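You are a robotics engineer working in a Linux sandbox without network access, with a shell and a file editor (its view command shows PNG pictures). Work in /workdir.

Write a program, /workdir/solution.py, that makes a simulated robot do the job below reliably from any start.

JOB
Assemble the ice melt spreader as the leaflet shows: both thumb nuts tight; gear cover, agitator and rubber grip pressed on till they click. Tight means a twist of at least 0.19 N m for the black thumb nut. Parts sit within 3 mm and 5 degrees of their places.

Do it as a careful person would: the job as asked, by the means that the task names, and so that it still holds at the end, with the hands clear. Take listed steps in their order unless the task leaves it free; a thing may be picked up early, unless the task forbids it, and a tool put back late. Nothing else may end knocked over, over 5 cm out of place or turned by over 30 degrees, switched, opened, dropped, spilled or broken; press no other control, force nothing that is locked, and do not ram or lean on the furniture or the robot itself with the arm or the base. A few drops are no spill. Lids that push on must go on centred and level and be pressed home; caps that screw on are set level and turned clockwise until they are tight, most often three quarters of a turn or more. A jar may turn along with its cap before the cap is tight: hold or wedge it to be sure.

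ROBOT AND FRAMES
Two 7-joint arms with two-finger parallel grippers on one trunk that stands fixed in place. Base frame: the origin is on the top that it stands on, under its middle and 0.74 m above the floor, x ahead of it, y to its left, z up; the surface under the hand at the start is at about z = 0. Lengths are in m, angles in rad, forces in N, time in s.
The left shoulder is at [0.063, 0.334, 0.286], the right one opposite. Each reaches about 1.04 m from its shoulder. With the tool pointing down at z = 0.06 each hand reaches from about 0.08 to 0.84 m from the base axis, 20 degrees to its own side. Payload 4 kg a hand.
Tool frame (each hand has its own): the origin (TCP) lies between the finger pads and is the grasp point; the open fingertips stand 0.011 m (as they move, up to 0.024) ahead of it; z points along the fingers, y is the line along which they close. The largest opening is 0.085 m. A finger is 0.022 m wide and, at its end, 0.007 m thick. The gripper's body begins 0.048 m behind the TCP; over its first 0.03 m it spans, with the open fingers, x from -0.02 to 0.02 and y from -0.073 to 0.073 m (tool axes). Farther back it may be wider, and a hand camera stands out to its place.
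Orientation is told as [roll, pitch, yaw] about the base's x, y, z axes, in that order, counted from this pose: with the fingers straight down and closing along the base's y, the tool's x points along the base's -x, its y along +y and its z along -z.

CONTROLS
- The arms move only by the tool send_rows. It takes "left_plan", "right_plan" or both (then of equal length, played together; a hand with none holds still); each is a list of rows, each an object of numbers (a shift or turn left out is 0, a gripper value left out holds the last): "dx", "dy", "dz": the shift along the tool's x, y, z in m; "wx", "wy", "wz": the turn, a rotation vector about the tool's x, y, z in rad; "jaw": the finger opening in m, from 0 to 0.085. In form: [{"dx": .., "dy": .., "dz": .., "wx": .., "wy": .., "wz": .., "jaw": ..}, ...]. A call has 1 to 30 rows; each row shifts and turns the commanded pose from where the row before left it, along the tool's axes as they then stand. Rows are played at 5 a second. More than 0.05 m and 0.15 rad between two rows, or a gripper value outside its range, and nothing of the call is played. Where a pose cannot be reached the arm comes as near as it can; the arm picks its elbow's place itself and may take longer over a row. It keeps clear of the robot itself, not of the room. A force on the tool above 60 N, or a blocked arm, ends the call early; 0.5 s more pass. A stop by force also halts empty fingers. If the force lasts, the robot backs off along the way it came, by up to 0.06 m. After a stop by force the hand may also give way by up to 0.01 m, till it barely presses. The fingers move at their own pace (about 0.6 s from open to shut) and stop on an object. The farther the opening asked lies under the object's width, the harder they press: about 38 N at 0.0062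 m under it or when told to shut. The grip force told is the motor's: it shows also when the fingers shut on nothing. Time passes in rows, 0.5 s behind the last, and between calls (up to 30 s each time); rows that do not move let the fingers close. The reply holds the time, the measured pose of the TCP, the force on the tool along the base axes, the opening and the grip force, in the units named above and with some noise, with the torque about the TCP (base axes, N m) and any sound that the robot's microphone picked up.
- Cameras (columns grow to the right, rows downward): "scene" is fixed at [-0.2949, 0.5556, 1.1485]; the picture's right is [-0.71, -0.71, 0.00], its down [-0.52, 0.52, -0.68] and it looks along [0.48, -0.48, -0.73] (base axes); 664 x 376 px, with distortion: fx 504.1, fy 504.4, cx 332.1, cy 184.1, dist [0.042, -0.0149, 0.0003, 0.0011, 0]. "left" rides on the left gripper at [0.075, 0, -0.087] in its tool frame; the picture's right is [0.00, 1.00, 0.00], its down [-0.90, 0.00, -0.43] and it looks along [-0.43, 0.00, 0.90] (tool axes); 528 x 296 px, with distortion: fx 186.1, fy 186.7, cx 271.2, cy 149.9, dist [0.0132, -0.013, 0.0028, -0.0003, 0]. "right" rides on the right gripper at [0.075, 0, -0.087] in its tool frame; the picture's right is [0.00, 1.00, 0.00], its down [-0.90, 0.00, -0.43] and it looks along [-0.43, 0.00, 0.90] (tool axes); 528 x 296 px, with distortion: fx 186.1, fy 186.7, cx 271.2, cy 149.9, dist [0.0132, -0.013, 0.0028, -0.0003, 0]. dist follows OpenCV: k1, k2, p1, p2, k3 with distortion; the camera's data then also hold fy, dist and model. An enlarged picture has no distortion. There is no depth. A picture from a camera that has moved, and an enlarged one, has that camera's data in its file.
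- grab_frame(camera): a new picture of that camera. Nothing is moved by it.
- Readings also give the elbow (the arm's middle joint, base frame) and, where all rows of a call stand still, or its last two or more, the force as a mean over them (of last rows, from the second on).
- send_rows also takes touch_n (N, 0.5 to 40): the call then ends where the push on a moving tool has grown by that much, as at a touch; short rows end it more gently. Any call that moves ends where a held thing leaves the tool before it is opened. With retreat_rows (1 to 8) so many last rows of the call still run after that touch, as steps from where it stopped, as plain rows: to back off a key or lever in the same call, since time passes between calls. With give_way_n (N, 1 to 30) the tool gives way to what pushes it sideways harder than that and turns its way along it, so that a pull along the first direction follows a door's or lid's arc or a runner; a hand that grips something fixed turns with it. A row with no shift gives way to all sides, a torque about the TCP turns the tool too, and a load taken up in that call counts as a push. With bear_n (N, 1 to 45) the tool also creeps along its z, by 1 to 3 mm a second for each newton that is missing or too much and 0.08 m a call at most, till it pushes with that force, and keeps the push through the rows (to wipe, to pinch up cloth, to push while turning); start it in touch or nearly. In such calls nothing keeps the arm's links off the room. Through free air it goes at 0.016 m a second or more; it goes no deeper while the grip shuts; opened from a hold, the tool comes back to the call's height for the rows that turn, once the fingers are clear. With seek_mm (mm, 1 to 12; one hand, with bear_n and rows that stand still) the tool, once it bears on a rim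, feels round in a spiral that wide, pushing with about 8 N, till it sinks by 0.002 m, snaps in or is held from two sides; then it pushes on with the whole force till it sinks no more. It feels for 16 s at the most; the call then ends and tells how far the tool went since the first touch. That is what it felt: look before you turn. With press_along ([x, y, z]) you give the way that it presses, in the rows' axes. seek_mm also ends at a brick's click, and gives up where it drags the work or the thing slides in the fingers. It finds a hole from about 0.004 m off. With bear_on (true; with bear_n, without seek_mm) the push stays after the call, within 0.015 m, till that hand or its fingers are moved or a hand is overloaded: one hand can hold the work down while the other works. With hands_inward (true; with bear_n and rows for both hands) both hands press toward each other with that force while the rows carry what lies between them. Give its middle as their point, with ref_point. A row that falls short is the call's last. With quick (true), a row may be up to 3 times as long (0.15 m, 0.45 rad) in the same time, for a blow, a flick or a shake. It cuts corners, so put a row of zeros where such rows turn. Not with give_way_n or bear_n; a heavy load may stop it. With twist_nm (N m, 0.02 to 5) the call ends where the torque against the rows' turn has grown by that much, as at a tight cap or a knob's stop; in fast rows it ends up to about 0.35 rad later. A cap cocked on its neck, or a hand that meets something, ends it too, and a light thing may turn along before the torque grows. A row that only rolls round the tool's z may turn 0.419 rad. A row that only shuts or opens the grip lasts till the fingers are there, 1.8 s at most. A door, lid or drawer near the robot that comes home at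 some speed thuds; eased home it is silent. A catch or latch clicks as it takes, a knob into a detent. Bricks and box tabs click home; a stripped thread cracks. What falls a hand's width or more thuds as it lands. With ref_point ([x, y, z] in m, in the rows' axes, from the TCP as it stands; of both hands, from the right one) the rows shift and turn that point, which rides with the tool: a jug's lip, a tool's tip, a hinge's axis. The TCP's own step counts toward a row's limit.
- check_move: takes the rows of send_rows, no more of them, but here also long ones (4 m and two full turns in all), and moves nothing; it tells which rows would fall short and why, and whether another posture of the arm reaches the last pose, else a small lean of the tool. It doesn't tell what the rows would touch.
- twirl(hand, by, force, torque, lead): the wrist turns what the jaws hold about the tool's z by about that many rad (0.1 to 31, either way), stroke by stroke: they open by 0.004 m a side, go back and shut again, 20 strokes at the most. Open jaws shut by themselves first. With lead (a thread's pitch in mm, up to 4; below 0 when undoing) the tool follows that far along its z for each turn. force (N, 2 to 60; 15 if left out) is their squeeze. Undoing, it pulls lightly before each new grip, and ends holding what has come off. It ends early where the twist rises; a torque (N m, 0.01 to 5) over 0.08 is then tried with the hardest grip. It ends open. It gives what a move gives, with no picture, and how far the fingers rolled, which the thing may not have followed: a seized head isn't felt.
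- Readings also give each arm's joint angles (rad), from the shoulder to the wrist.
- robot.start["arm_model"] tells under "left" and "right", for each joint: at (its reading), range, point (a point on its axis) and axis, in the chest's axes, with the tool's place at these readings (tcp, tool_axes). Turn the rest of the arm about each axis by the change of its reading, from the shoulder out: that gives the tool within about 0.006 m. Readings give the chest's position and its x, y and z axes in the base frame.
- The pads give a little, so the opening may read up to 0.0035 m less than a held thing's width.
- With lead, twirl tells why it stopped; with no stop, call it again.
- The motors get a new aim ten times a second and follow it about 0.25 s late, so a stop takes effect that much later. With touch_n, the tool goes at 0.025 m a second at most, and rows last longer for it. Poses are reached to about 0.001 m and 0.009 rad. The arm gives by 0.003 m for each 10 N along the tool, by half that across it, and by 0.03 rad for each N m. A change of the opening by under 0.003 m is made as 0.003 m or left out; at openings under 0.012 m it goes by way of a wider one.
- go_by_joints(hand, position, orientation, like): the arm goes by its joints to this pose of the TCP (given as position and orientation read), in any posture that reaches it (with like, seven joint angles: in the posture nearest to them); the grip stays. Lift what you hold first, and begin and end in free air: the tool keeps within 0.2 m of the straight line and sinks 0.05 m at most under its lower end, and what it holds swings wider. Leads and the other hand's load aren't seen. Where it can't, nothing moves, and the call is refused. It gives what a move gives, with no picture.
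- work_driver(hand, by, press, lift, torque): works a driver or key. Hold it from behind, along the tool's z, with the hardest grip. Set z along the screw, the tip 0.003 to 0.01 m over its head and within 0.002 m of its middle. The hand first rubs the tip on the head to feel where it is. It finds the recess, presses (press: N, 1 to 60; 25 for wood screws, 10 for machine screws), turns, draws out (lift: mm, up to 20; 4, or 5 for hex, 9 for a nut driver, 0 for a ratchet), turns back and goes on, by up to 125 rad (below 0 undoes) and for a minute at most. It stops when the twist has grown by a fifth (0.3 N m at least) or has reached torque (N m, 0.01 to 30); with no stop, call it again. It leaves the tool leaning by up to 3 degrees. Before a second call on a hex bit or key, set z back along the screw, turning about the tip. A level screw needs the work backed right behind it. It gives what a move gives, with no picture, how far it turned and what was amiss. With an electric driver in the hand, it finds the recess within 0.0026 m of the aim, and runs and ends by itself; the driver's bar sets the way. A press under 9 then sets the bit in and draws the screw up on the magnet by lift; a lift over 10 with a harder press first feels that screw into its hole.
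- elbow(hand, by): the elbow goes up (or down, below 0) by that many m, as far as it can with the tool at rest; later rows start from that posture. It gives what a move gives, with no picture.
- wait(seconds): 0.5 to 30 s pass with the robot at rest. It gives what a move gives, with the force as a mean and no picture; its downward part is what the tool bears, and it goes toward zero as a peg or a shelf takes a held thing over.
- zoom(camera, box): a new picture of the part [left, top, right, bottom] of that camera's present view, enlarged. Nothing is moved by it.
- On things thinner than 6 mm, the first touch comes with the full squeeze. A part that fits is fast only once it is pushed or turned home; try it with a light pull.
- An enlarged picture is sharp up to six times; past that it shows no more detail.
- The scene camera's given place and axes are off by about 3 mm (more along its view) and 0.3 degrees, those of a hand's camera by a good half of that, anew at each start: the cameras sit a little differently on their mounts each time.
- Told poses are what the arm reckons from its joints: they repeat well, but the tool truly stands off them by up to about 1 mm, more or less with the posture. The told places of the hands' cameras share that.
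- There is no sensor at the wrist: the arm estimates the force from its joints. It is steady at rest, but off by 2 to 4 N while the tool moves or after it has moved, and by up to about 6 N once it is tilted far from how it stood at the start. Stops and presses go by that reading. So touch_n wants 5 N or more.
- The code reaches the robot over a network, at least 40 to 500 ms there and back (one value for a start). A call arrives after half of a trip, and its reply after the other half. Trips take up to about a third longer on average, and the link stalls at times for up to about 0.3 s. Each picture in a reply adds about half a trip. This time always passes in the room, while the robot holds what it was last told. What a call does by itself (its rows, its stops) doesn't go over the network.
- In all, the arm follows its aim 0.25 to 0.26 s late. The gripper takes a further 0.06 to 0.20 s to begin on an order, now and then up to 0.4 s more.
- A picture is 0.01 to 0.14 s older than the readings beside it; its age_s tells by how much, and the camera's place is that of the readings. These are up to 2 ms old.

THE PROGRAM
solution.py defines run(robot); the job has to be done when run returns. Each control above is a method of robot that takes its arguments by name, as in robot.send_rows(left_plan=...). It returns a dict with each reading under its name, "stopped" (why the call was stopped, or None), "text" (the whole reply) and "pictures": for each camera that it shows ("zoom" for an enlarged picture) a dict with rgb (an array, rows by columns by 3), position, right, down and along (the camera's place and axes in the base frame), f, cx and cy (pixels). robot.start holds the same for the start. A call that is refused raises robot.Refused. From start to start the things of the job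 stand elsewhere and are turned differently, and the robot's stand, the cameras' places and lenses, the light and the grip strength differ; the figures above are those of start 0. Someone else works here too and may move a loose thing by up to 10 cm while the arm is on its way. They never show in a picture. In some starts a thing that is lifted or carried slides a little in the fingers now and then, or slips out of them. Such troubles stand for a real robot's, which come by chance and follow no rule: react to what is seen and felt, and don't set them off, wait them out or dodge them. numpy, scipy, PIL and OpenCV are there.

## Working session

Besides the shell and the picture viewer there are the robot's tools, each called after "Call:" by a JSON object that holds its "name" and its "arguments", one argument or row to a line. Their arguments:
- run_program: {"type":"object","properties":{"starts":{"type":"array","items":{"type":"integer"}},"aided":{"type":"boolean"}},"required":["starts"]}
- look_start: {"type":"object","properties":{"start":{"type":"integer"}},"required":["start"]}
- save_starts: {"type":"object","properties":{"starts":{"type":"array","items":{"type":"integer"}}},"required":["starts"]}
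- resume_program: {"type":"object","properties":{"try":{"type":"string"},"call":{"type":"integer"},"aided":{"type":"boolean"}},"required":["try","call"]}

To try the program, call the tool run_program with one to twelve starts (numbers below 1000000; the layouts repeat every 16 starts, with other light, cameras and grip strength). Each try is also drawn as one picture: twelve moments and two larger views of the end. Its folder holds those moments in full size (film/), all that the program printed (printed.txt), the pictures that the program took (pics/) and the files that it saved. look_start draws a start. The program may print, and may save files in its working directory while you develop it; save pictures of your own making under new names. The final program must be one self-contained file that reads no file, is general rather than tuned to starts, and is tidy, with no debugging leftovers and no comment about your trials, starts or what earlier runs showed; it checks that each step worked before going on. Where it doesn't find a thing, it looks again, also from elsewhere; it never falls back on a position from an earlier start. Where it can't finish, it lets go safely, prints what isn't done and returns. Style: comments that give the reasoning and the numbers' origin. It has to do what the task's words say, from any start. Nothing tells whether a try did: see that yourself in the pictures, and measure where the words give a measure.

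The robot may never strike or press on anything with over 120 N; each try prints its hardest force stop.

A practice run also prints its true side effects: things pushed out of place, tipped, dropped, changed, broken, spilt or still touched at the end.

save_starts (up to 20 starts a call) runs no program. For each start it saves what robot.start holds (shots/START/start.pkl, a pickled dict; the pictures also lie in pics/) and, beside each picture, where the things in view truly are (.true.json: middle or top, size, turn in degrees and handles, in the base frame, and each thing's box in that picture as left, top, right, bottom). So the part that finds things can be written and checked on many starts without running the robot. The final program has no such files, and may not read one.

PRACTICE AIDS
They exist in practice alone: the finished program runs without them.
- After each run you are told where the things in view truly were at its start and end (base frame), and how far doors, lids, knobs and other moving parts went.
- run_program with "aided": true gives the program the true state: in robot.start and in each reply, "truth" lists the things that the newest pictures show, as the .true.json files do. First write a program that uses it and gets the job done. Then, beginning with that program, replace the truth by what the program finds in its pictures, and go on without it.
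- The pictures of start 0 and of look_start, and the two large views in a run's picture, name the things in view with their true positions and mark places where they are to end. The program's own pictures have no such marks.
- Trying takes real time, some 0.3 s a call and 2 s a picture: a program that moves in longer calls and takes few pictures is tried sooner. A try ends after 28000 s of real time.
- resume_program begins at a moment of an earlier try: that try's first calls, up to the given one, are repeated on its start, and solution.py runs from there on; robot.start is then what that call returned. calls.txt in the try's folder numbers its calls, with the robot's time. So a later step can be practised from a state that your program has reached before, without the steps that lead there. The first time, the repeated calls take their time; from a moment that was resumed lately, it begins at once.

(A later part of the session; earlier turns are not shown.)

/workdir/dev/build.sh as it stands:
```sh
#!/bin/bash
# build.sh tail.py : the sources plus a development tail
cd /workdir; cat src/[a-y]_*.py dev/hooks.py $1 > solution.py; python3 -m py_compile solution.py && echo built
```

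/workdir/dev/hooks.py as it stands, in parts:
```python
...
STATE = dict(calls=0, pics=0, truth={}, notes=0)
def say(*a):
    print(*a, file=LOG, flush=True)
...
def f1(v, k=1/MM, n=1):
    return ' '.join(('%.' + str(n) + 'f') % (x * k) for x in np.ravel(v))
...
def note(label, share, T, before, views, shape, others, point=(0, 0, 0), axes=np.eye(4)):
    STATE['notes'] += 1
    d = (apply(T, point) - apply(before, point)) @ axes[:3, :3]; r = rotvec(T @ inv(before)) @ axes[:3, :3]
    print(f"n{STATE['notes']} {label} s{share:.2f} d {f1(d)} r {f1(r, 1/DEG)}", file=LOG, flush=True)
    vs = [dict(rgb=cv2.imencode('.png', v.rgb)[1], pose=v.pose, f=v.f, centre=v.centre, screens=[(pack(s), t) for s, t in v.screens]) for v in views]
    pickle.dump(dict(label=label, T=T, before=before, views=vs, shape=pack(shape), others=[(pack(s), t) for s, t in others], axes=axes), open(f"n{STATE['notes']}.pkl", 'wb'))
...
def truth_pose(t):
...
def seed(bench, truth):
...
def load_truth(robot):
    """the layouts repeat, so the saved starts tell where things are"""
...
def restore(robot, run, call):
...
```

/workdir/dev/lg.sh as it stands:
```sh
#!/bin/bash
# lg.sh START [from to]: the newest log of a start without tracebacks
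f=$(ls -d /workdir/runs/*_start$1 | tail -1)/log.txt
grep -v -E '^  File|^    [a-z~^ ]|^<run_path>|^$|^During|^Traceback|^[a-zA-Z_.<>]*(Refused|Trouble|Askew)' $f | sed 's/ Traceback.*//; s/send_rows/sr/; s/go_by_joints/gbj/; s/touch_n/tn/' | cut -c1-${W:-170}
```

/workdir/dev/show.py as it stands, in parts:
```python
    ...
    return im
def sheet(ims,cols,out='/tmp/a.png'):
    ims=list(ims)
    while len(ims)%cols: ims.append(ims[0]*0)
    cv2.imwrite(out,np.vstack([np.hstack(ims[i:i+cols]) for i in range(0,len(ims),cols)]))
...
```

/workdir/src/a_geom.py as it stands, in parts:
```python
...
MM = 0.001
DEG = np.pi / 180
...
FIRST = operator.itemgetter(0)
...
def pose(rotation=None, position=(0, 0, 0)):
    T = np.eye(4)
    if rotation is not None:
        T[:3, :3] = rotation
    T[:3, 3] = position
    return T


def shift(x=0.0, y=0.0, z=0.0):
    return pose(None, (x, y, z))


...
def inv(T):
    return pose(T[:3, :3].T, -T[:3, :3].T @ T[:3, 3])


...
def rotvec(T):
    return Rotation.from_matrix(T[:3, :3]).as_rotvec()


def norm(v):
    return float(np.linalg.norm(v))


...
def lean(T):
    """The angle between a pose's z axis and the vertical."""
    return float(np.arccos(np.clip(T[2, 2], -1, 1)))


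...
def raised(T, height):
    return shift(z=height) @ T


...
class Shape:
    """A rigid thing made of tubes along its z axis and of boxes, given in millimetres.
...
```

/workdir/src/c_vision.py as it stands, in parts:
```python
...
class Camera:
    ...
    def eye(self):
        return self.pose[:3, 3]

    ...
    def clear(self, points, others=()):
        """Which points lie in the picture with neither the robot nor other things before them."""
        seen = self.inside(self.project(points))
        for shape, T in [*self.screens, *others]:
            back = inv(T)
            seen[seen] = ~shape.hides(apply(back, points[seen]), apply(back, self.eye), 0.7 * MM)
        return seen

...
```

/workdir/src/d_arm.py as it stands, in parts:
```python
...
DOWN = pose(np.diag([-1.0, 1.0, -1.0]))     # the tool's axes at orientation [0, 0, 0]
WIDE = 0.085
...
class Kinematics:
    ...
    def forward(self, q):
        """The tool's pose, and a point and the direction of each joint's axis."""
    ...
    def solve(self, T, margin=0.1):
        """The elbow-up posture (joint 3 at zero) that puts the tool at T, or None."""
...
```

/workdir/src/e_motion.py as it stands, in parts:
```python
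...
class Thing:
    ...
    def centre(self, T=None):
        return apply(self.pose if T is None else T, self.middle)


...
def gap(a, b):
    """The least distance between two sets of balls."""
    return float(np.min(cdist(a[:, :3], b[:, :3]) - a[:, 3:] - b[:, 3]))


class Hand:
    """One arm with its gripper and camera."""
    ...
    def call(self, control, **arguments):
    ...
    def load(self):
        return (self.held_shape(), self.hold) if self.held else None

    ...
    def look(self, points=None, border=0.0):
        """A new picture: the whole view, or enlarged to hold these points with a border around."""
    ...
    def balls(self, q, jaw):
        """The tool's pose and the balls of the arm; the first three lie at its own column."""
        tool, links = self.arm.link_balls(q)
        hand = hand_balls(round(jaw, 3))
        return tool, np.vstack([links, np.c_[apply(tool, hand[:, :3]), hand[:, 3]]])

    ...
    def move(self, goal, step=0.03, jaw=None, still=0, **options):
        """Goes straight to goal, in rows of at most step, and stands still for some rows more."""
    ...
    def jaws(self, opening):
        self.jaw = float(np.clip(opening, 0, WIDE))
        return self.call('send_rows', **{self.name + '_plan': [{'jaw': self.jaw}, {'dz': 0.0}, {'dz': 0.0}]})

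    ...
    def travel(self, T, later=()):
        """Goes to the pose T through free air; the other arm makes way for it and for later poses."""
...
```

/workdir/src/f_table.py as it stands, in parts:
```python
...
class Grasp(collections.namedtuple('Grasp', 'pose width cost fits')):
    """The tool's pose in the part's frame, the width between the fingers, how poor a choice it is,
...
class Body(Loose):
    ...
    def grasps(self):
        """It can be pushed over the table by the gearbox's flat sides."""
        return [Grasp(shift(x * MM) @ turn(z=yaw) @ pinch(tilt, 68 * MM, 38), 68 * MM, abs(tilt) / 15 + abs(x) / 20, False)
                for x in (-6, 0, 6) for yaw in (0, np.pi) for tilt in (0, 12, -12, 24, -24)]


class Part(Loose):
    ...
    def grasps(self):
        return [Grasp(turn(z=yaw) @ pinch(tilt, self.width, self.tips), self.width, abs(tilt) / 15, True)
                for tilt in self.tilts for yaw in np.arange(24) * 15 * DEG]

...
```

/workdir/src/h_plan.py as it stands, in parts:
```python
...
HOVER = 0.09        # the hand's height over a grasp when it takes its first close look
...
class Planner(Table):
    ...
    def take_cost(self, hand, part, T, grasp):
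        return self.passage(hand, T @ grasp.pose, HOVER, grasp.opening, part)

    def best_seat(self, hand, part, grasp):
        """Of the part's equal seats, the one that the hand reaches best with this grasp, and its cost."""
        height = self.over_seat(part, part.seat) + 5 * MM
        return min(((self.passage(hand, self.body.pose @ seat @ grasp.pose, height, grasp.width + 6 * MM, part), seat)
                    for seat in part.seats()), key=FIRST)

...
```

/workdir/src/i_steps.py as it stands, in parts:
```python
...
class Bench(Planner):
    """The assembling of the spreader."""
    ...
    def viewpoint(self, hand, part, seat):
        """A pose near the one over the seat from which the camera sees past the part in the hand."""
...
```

```bash
cd /workdir && cat > dev/tail6.py <<'E'

def run(robot):
    b = Bench(robot); STATE['bench'] = b; load_truth(robot); seed(b, STATE['truth0'])
    rng = np.random.default_rng(int(abs(b.body.pose[0, 3]) * 1e4))
    def truth(hand, part):
        r = robot.grab_frame(camera=hand.name); ts = [t for t in r['truth'] if t['name'] == part.name]
        r = robot.grab_frame(camera='scene'); ts += [t for t in r['truth'] if t['name'] == part.name]
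        return min(ts, key=lambda t: norm(np.array(t['centre'])[:2] - part.centre()[:2]), default=None)
    for part in b.parts[::-1]:
        for k in range(4 if part.stands and part is not b.parts[0] else 1):
            b.passages.clear()
            takes = [(g.cost * rng.random() + rng.random() + b.take_cost(h, part, part.pose, g), h, g) for g in part.grasps() for h in b.hands if g.cost < 2.2]
            c, hand, g = min(takes, key=FIRST)
            if c == np.inf: break
            try:
                T = part.pose @ g.pose
                hand.travel(raised(T, HOVER), [T]); hand.jaws(g.opening); hand.move(T, step=0.02); hand.jaws(max(g.width - 9 * MM, 0))
                H = rng.uniform(0.09, 0.24); a = rng.uniform(0, 6.3); d = np.array([np.cos(a), np.sin(a), 0]) * 0.03
                hand.move(shift(*-d) @ raised(T, H))
                D = inv(hand.aim)[:3, :3] @ d / 2
                rows = [dict(dx=D[0], dy=D[1], dz=D[2]) for i in range(5)]; rows[0]['jaw'] = hand.width + 3 * MM
                hand.call('send_rows', **{hand.name + '_plan': rows}); hand.aim = hand.tool
                hand.jaws(WIDE); hand.call('wait', seconds=2)
                t = truth(hand, part)
                say('DROP', part.name, 'H %.0f tilt %.0f' % (H / MM, lean(T @ DOWN) / DEG), t and ('-> tilt %s z %.0f moved %.0f' % (t.get('tilt'), t['centre'][2] / MM, norm(np.array(t['centre'])[:2] - part.centre()[:2]) / MM)))
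                if t is None: break
                if t.get('tilt', 0) > 3 or abs(t['centre'][2] - part.centre()[2]) > 0.003:
                    v = hand.look(np.array(t['centre']), 0.07); note('drop ' + part.name, 0, np.eye(4), np.eye(4), [v], Shape(), []); part.pose = None; break
                part.pose = truth_pose(t)
            except Trouble as e:
                say('trouble', e); break
E
dev/build.sh dev/tail6.py
```

```text
built
```

Call:
{"name": "run_program", "arguments": {
  "starts": [2,9,11],
  "aided": true
}}

```text
start 2: the program ran to its end; ended at 643 s after 335 calls; force stops 0; side effects: spread spindle was dropped, not set down; spread deck was dropped, not set down; spread crank was dropped, not set down; spread hopper was dropped, not set down; picture: runs/035_start2/film.png
truly, at the start (base frame, m): spreader body middle [0.373, -0.178, 0.061], turned 136.0 degrees; gear spindle middle [0.338, 0.029, 0.064], turned -47.0 degrees; gear crank middle [0.445, -0.347, 0.025], turned 31.0 degrees; spinner disc middle [0.071, 0.172, 0.011], turned -86.0 degrees; hopper deck middle [0.218, 0.238, 0.009], turned 158.0 degrees; flow disc middle [0.075, -0.097, 0.01], turned -39.0 degrees; hopper middle [0.688, -0.429, 0.04], turned 83.0 degrees; lump sieve middle [0.49, -0.629, 0.012], turned 161.0 degrees; gear cover middle [0.217, -0.021, 0.018], turned 88.0 degrees; black thumb nut middle [0.099, -0.188, 0.008], turned 57.0 degrees; black thumb nut middle [0.142, -0.063, 0.008], turned 25.0 degrees; agitator middle [0.369, -0.409, 0.009], turned -137.0 degrees; rubber grip middle [0.219, -0.361, 0.015], turned 10.0 degrees; spreader leaflet middle [0.526, 0.064, 0.133], turned -47.0 degrees; spindle holder middle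 [0.338, 0.029, 0.008], turned -47.0 degrees; crank rest middle [0.606, -0.238, 0.027], turned -45.0 degrees
truly, at the end (base frame, m): spreader body middle [0.373, -0.178, 0.061], turned 136.0 degrees; gear spindle middle [0.271, 0.068, 0.016], turned 95.0 degrees; gear crank middle [0.511, -0.324, 0.013], turned 21.0 degrees; spinner disc middle [0.067, 0.208, 0.011], turned -76.0 degrees; hopper deck middle [0.227, 0.23, 0.009], turned 161.0 degrees; flow disc middle [0.069, -0.106, 0.01], turned -17.0 degrees; hopper middle [0.528, -0.583, 0.04], turned -164.0 degrees; lump sieve middle [0.452, -0.705, 0.012], turned 159.0 degrees; gear cover middle [0.231, 0.005, 0.034], turned -168.0 degrees; black thumb nut middle [0.326, -0.033, 0.008], turned -169.0 degrees; black thumb nut middle [0.157, -0.11, 0.008], turned -22.0 degrees; agitator middle [0.266, -0.285, 0.009], turned -134.0 degrees; rubber grip middle [0.116, -0.396, 0.015], turned -84.0 degrees; spindle holder middle [0.338, 0.029, 0.008], turned -47.0 degrees; spreader leaflet middle [0.526, 0.064, 0.133], turned -47.0 degrees

start 9: the program ran to its end; ended at 705 s after 363 calls; force stops 0; side effects: spread deck was dropped, not set down; spread spindle was dropped, not set down; picture: runs/035_start9/film.png
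truly, at the start (base frame, m): spreader body middle [0.353, -0.068, 0.061], turned 4.0 degrees; gear spindle middle [0.465, 0.05, 0.064], turned -124.0 degrees; gear crank middle [0.324, -0.373, 0.025], turned -153.0 degrees; spinner disc middle [0.235, 0.106, 0.011], turned -106.0 degrees; hopper deck middle [0.535, 0.25, 0.009], turned -144.0 degrees; flow disc middle [0.369, 0.186, 0.01], turned 39.0 degrees; hopper middle [0.542, -0.5, 0.04], turned -125.0 degrees; lump sieve middle [0.192, -0.513, 0.012], turned -13.0 degrees; gear cover middle [0.177, -0.13, 0.018], turned 79.0 degrees; black thumb nut middle [0.527, -0.076, 0.008], turned 162.0 degrees; black thumb nut middle [0.485, -0.17, 0.008], turned 38.0 degrees; agitator middle [0.459, -0.241, 0.009], turned -176.0 degrees; rubber grip middle [0.284, -0.17, 0.015], turned 2.0 degrees; crank rest middle [0.51, -0.297, 0.027], turned -90.0 degrees; spindle holder middle [0.465, 0.05, 0.008], turned -124.0 degrees; spreader leaflet middle [0.674, -0.1, 0.133], turned -90.0 degrees
truly, at the end (base frame, m): spreader body middle [0.353, -0.068, 0.061], turned 4.0 degrees; gear spindle middle [0.52, 0.047, 0.017], turned -107.0 degrees; gear crank middle [0.439, -0.393, 0.013], turned 0.0 degrees; spinner disc middle [0.253, 0.064, 0.011], turned -110.0 degrees; hopper deck middle [0.492, 0.297, 0.009], turned -144.0 degrees; flow disc middle [0.344, 0.215, 0.01], turned 52.0 degrees; hopper middle [0.535, -0.554, 0.048], turned -69.0 degrees; lump sieve middle [0.214, -0.52, 0.012], turned -14.0 degrees; gear cover middle [0.176, -0.176, 0.018], turned 74.0 degrees; black thumb nut middle [0.55, -0.075, 0.008], turned 161.0 degrees; black thumb nut middle [0.376, -0.202, 0.008], turned -140.0 degrees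; agitator middle [0.375, -0.332, 0.009], turned 71.0 degrees; rubber grip middle [0.259, -0.262, 0.015], turned -78.0 degrees; spindle holder middle [0.464, 0.051, 0.008], turned -124.0 degrees; spreader leaflet middle [0.674, -0.1, 0.133], turned -90.0 degrees; crank rest middle [0.509, -0.296, 0.027], turned -89.0 degrees

start 11: the program ran to its end; ended at 777 s after 384 calls; force stops 0; side effects: spread hopper was dropped, not set down; spread crank was dropped, not set down; spread spindle was dropped, not set down; spread deck was dropped, not set down; picture: runs/035_start11/film.png
truly, at the start (base frame, m): spreader body middle [0.44, 0.129, 0.061], turned 118.0 degrees; gear spindle middle [0.499, 0.389, 0.064], turned -72.0 degrees; gear crank middle [0.458, -0.052, 0.038], turned -69.0 degrees; spinner disc middle [0.206, 0.519, 0.011], turned 6.0 degrees; hopper deck middle [0.575, 0.587, 0.009], turned -111.0 degrees; flow disc middle [0.261, 0.406, 0.01], turned 63.0 degrees; hopper middle [0.461, -0.27, 0.04], turned -90.0 degrees; lump sieve middle [0.24, 0.022, 0.012], turned 89.0 degrees; gear cover middle [0.227, 0.278, 0.018], turned 73.0 degrees; black thumb nut middle [0.307, 0.169, 0.008], turned -27.0 degrees; black thumb nut middle [0.377, -0.017, 0.008], turned 126.0 degrees; agitator middle [0.33, -0.186, 0.009], turned -79.0 degrees; rubber grip middle [0.209, 0.161, 0.015], turned 164.0 degrees; crank rest middle [0.453, -0.04, 0.027], turned -69.0 degrees; spindle holder middle [0.499, 0.389, 0.008], turned -72.0 degrees; spreader leaflet middle [0.667, 0.135, 0.133], turned -89.0 degrees
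truly, at the end (base frame, m): spreader body middle [0.44, 0.129, 0.061], turned 118.0 degrees; gear spindle middle [0.475, 0.491, 0.009], turned 107.0 degrees; gear crank middle [0.495, -0.272, 0.019], turned 164.0 degrees; spinner disc middle [0.217, 0.488, 0.011], turned -1.0 degrees; hopper deck middle [0.563, 0.586, 0.009], turned -110.0 degrees; flow disc middle [0.342, 0.339, 0.01], turned 78.0 degrees; hopper middle [0.501, -0.269, 0.047], turned -122.0 degrees; lump sieve middle [0.175, 0.021, 0.012], turned 90.0 degrees; gear cover middle [0.236, 0.231, 0.018], turned 70.0 degrees; black thumb nut middle [0.395, 0.273, 0.008], turned -72.0 degrees; black thumb nut middle [0.256, -0.104, 0.008], turned 162.0 degrees; agitator middle [0.236, -0.163, 0.008], turned 179.0 degrees; rubber grip middle [0.247, 0.057, 0.016], turned -41.0 degrees; crank rest middle [0.453, -0.04, 0.027], turned -69.0 degrees; spindle holder middle [0.499, 0.39, 0.008], turned -72.0 degrees; spreader leaflet middle [0.667, 0.135, 0.133], turned -89.0 degrees
```

```bash
cd /workdir && for s in 2 9 11; do dev/lg.sh $s | grep -E '^DROP|^trouble'; done | sed 's/DROP //' | sort -s -k1,2 | awk '{k=$1" "$2; s=$0; sub(/.*H /,"H",s); gsub(/tilt /,"t",s); gsub(/ -> /,">",s); gsub(/moved /,"m",s); gsub(/z /,"z",s); a[k]=a[k]" | "s} END{for(k in a) print k, a[k]}'
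```

```text
gear cover  | H159 t36>t90 z34 m30 | H138 t12>t0 z18 m10 | H124 t12>t0 z18 m24 | H151 t36>t0 z18 m20 | H236 t12>t0 z18 m22 | H231 t20>t0 z18 m6 | H120 t20>t0 z18 m22 | H198 t12>t0 z18 m19 | H225 t12>t0 z18 m22
spinner disc  | H132 t0>t0 z11 m11 | H189 t0>t0 z11 m14 | H237 t0>t0 z11 m20 | H103 t15>t0 z11 m13 | H177 t0>t0 z11 m18 | H128 t0>t0 z11 m25 | H237 t0>t0 z11 m24 | H115 t0>t0 z11 m29 | H174 t15>t0 z11 m13 | H109 t30>t0 z11 m19 | H110 t30>t0 z11 m10 | H184 t30>t0 z11 m16
rubber grip  | H164 t45>t90 z15 m107 | H93 t25>t90 z15 m95 | H201 t25>t92 z16 m110
lump sieve  | H234 t0>t0 z12 m20 | H171 t0>t0 z12 m14 | H198 t0>t0 z12 m20 | H180 t0>t0 z12 m30 | H239 t30>t0 z12 m9 | H116 t30>t0 z12 m24 | H194 t30>t0 z12 m29 | H122 t30>t0 z12 m15 | H236 t0>t0 z12 m20 | H220 t15>t0 z12 m8 | H204 t0>t0 z12 m28 | H177 t0>t0 z12 m20
hopper deck  | H108 t0>t0 z9 m41 | H195 t0>t0 z9 m27 | H229 t0>t0 z9 m20 | H113 t0>t0 z9 m20 | H156 t0>t0 z9 m29 | H134 t0>t0 z9 m27 | H146 t30>t0 z9 m31 | H172 t0>t0 z9 m21 | H108 t0>t0 z9 m16 | H110 t0>t0 z9 m21 | H90 t0>t0 z9 m11 | H107 t0>t0 z9 m21
hopper H  | H230 t30>t0 z40 m19 | H158 t0>t180 z40 m205 | H136 t0>t61 z48 m104 | H168 t0>t0 z40 m33 | H105 t0>t0 z40 m93 | H141 t0>t61 z48 m75
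gear crank  | H173 t1>t97 z13 m71 | H97 t17>t97 z13 m115 | H214 t20>t92 z19 m225
agitator H  | H224 t15>t180 z9 m161 | H108 t0>t0 z9 m25 | H157 t30>t0 z9 m21 | H176 t15>t0 z9 m26 | H149 t30>t180 z9 m114 | H194 t0>t0 z9 m24 | H161 t0>t0 z9 m21 | H227 t0>t0 z9 m13 | H217 t0>t90 z8 m79
gear spindle  | H199 t15>t102 z16 m78 | H140 t0>t104 z17 m55 | H179 t0>t95 z9 m105
flow disc  | H211 t0>t0 z10 m5 | H172 t0>t0 z10 m9 | H232 t15>t0 z10 m11 | H198 t0>t0 z10 m17 | H205 t15>t0 z10 m11 | H162 t0>t0 z10 m22 | H207 t0>t0 z10 m16 | H155 t15>t0 z10 m30 | H132 t15>t0 z10 m16 | H186 t15>t0 z10 m72 | H145 t30>t0 z10 m24 | H207 t30>t0 z10 m23
black thumb  | H202 t15>t0 z8 m23 | H191 t15>t0 z8 m7 | H168 t0>t0 z8 m23 | H135 t15>t180 z8 m47 | H174 t15>t0 z8 m13 | H210 t0>t180 z8 m110 | H193 t0>t0 z8 m85 | H111 t15>t0 z8 m25 | H213 t30>t180 z8 m158 | H168 t15>t0 z8 m23 | H114 t0>t0 z8 m25 | H109 t15>t0 z8 m28 | H105 t15>t180 z8 m127 | H169 t0>t180 z8 m136
```

```bash
cd /workdir && python3 - <<'E'
import pickle,glob,cv2,numpy as np
ims=[]
for f in sorted(glob.glob('runs/035_start*/n*.pkl')):
    d=pickle.load(open(f,'rb'))
    if d['label'].startswith('drop'):
        im=cv2.imdecode(d['views'][0]['rgb'],1); h,w=im.shape[:2]; im=im[:,w//2-h//2:w//2+h//2]; im=cv2.resize(im,(220,220))
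        cv2.putText(im,f.split('_')[1].replace('start','').replace('.pkl',''),(3,14),0,0.5,(0,0,255),1); ims.append(im)
while len(ims)%6: ims.append(ims[0]*0)
cv2.imwrite('/tmp/a.png',np.vstack([np.hstack(ims[i:i+6]) for i in range(0,len(ims),6)]))
E
```

```text
(no output)
```

View /tmp/a.png

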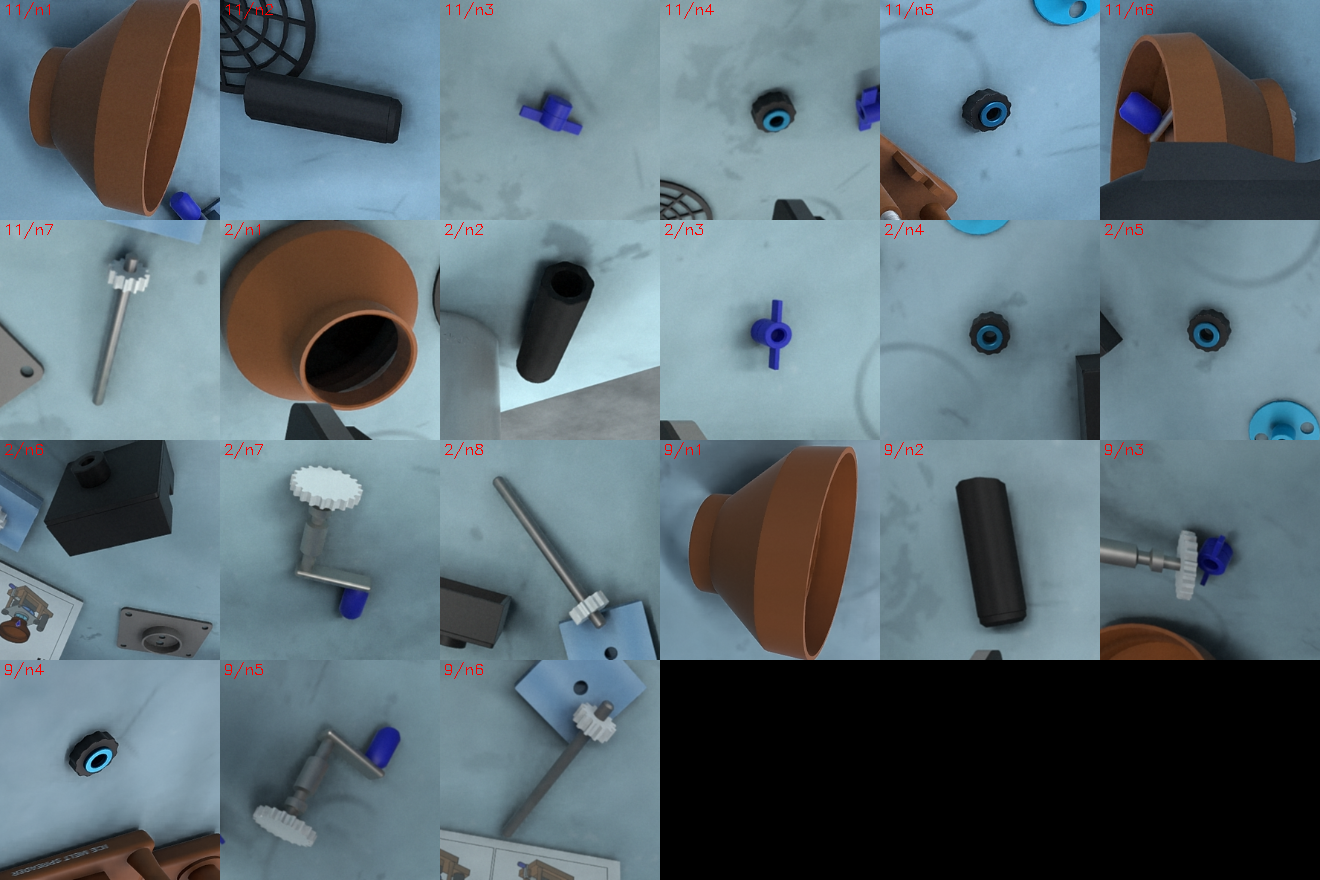

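```bash
cd /workdir && cat > dev/tail3.py <<'E'

def run(robot):
    b = restore(robot, '034_start211', 505)
    L, R = b.hands; part = R.held
    R.first_hold = R.hold; R.jaw = R.width - 0.009
    seat = b.best_seat(R, part, Grasp(inv(R.hold), part.width, 0, True))[1]
    T = b.viewpoint(R, part, seat); q = R.arm.solve(T)
    print('L', f1(L.q, 1, 2), 'R', f1(R.q, 1, 2), 'goal', f1(q, 1, 2), f1(T[:3, 3], n=0))
    old = Hand.follow
    def follow(h, path):
        for p in path: print(h.name, 'path', f1(p, 1, 2), f1(h.arm.forward(p)[0][:3, 3], n=0), 'gap %.0f' % (gap(h.balls(p, h.width)[1], h.other.balls(h.other.q, WIDE)[1]) / MM))
        print('now gap %.0f' % (gap(R.balls(R.q, R.width)[1], L.balls(L.q, WIDE)[1]) / MM))
        try: old(h, path)
        except Trouble as e:
            print(e, 'aim', f1(h.aim[:3, 3], n=0)); goal = h.aim; h.aim = h.tool
            D = inv(h.tool) @ goal
            r = robot.check_move(**{h.name + '_plan': [dict(zip(('dx', 'dy', 'dz', 'wx', 'wy', 'wz'), np.r_[D[:3, 3], rotvec(D)].tolist()))]}); print(r['text'][:600])
            raise
    Hand.follow = follow
    try: R.travel(T, [b.body.pose @ seat @ inv(R.hold)])
    except Trouble: pass
    robot.grab_frame(camera='scene')
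E
dev/build.sh dev/tail3.py
```

```text
built
```

Call:
{"name": "resume_program", "arguments": {
  "try": "034_start211",
  "call": 505
}}

```text
start 211: the program ran to its end; ended at 1164 s after 6 calls; force stops 0; side effects: spread gate is still touched; picture: runs/036_start211/film.png
truly, at the start (base frame, m): spreader body middle [0.379, 0.228, 0.061], turned 114.0 degrees; gear spindle middle [0.451, 0.389, 0.064], turned -85.0 degrees; gear crank middle [0.385, -0.115, 0.025], turned 107.0 degrees; spinner disc middle [0.228, 0.533, 0.011], turned 73.0 degrees; hopper deck middle [0.403, 0.622, 0.009], turned 61.0 degrees; flow disc middle [0.299, 0.38, 0.01], turned -178.0 degrees; hopper middle [0.623, -0.199, 0.04], turned -109.0 degrees; lump sieve middle [0.221, -0.289, 0.012], turned -26.0 degrees; gear cover middle [0.149, 0.178, 0.018], turned 155.0 degrees; black thumb nut middle [0.152, -0.002, 0.008], turned 133.0 degrees; black thumb nut middle [0.211, 0.319, 0.008], turned 116.0 degrees; agitator middle [0.519, 0.053, 0.009], turned 11.0 degrees; rubber grip middle [0.481, -0.264, 0.015], turned -5.0 degrees; spindle holder middle [0.451, 0.389, 0.008], turned -85.0 degrees; crank rest middle [0.51, -0.047, 0.027], turned -90.0 degrees; spreader leaflet middle [0.671, 0.138, 0.133], turned -90.0 degrees
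truly, at the end (base frame, m): spreader body middle [0.366, 0.238, 0.061], turned 80.0 degrees; gear spindle middle [0.371, 0.264, 0.084], turned -128.0 degrees; gear crank middle [0.381, 0.323, 0.038], turned 80.0 degrees; spinner disc middle [0.37, 0.264, 0.097], turned -3.0 degrees; hopper deck middle [0.371, 0.264, 0.118], turned 80.0 degrees; flow disc middle [0.299, 0.38, 0.03], turned -179.0 degrees; hopper middle [0.623, -0.199, 0.04], turned -109.0 degrees; lump sieve middle [0.221, -0.289, 0.012], turned -26.0 degrees; gear cover middle [0.372, 0.271, 0.068], turned 80.0 degrees; black thumb nut middle [0.401, 0.206, 0.121], turned -113.0 degrees; agitator middle [0.519, 0.053, 0.009], turned 11.0 degrees; rubber grip middle [0.481, -0.264, 0.015], turned -5.0 degrees; spindle holder middle [0.451, 0.388, 0.008], turned -85.0 degrees; spreader leaflet middle [0.671, 0.138, 0.133], turned -90.0 degrees
L 0.00 -0.85 0.00 1.70 0.00 1.85 -0.01 R 1.33 1.24 -0.04 0.56 0.28 1.23 2.04 goal 1.05 0.90 0.00 0.85 -0.15 1.18 -2.52 369 303 193
left path 2.36 -0.85 0.00 1.70 0.00 1.85 0.00 22 294 491 gap -7
now gap 69
the left arm refused go_by_joints: it found no way there; nothing moved aim 22 294 491
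every row is in reach
```

```bash
cd /workdir && wc -l src/*.py && cat dev/build.sh && cat dev/ed.py && cat dev/lg.sh
```

```text
   249 src/a_geom.py
   146 src/b_parts.py
   210 src/c_vision.py
   116 src/d_arm.py
   358 src/e_motion.py
   198 src/f_table.py
   228 src/g_search.py
   125 src/h_plan.py
   449 src/i_steps.py
  2079 total
#!/bin/bash
# build.sh tail.py : the sources plus a development tail
cd /workdir; cat src/[a-y]_*.py dev/hooks.py $1 > solution.py; python3 -m py_compile solution.py && echo built
def sub(f,a,b,n=1):
    f=f if '/' in f else [g for g in __import__('glob').glob('/workdir/src/'+f+'_*.py')][0]
    s=open(f).read(); assert s.count(a)>=1,(f,a); open(f,'w').write(s.replace(a,b) if n==0 else s.replace(a,b,n))
def between_marks(f,a,b,new):
    f=f if '/' in f else [g for g in __import__('glob').glob('/workdir/src/'+f+'_*.py')][0]
    s=open(f).read(); i=s.index(a); j=s.index(b,i) if b else len(s); open(f,'w').write(s[:i]+new+s[j:])
#!/bin/bash
# lg.sh START [from to]: the newest log of a start without tracebacks
f=$(ls -d /workdir/runs/*_start$1 | tail -1)/log.txt
grep -v -E '^  File|^    [a-z~^ ]|^<run_path>|^$|^During|^Traceback|^[a-zA-Z_.<>]*(Refused|Trouble|Askew)' $f | sed 's/ Traceback.*//; s/send_rows/sr/; s/go_by_joints/gbj/; s/touch_n/tn/' | cut -c1-${W:-170}
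```

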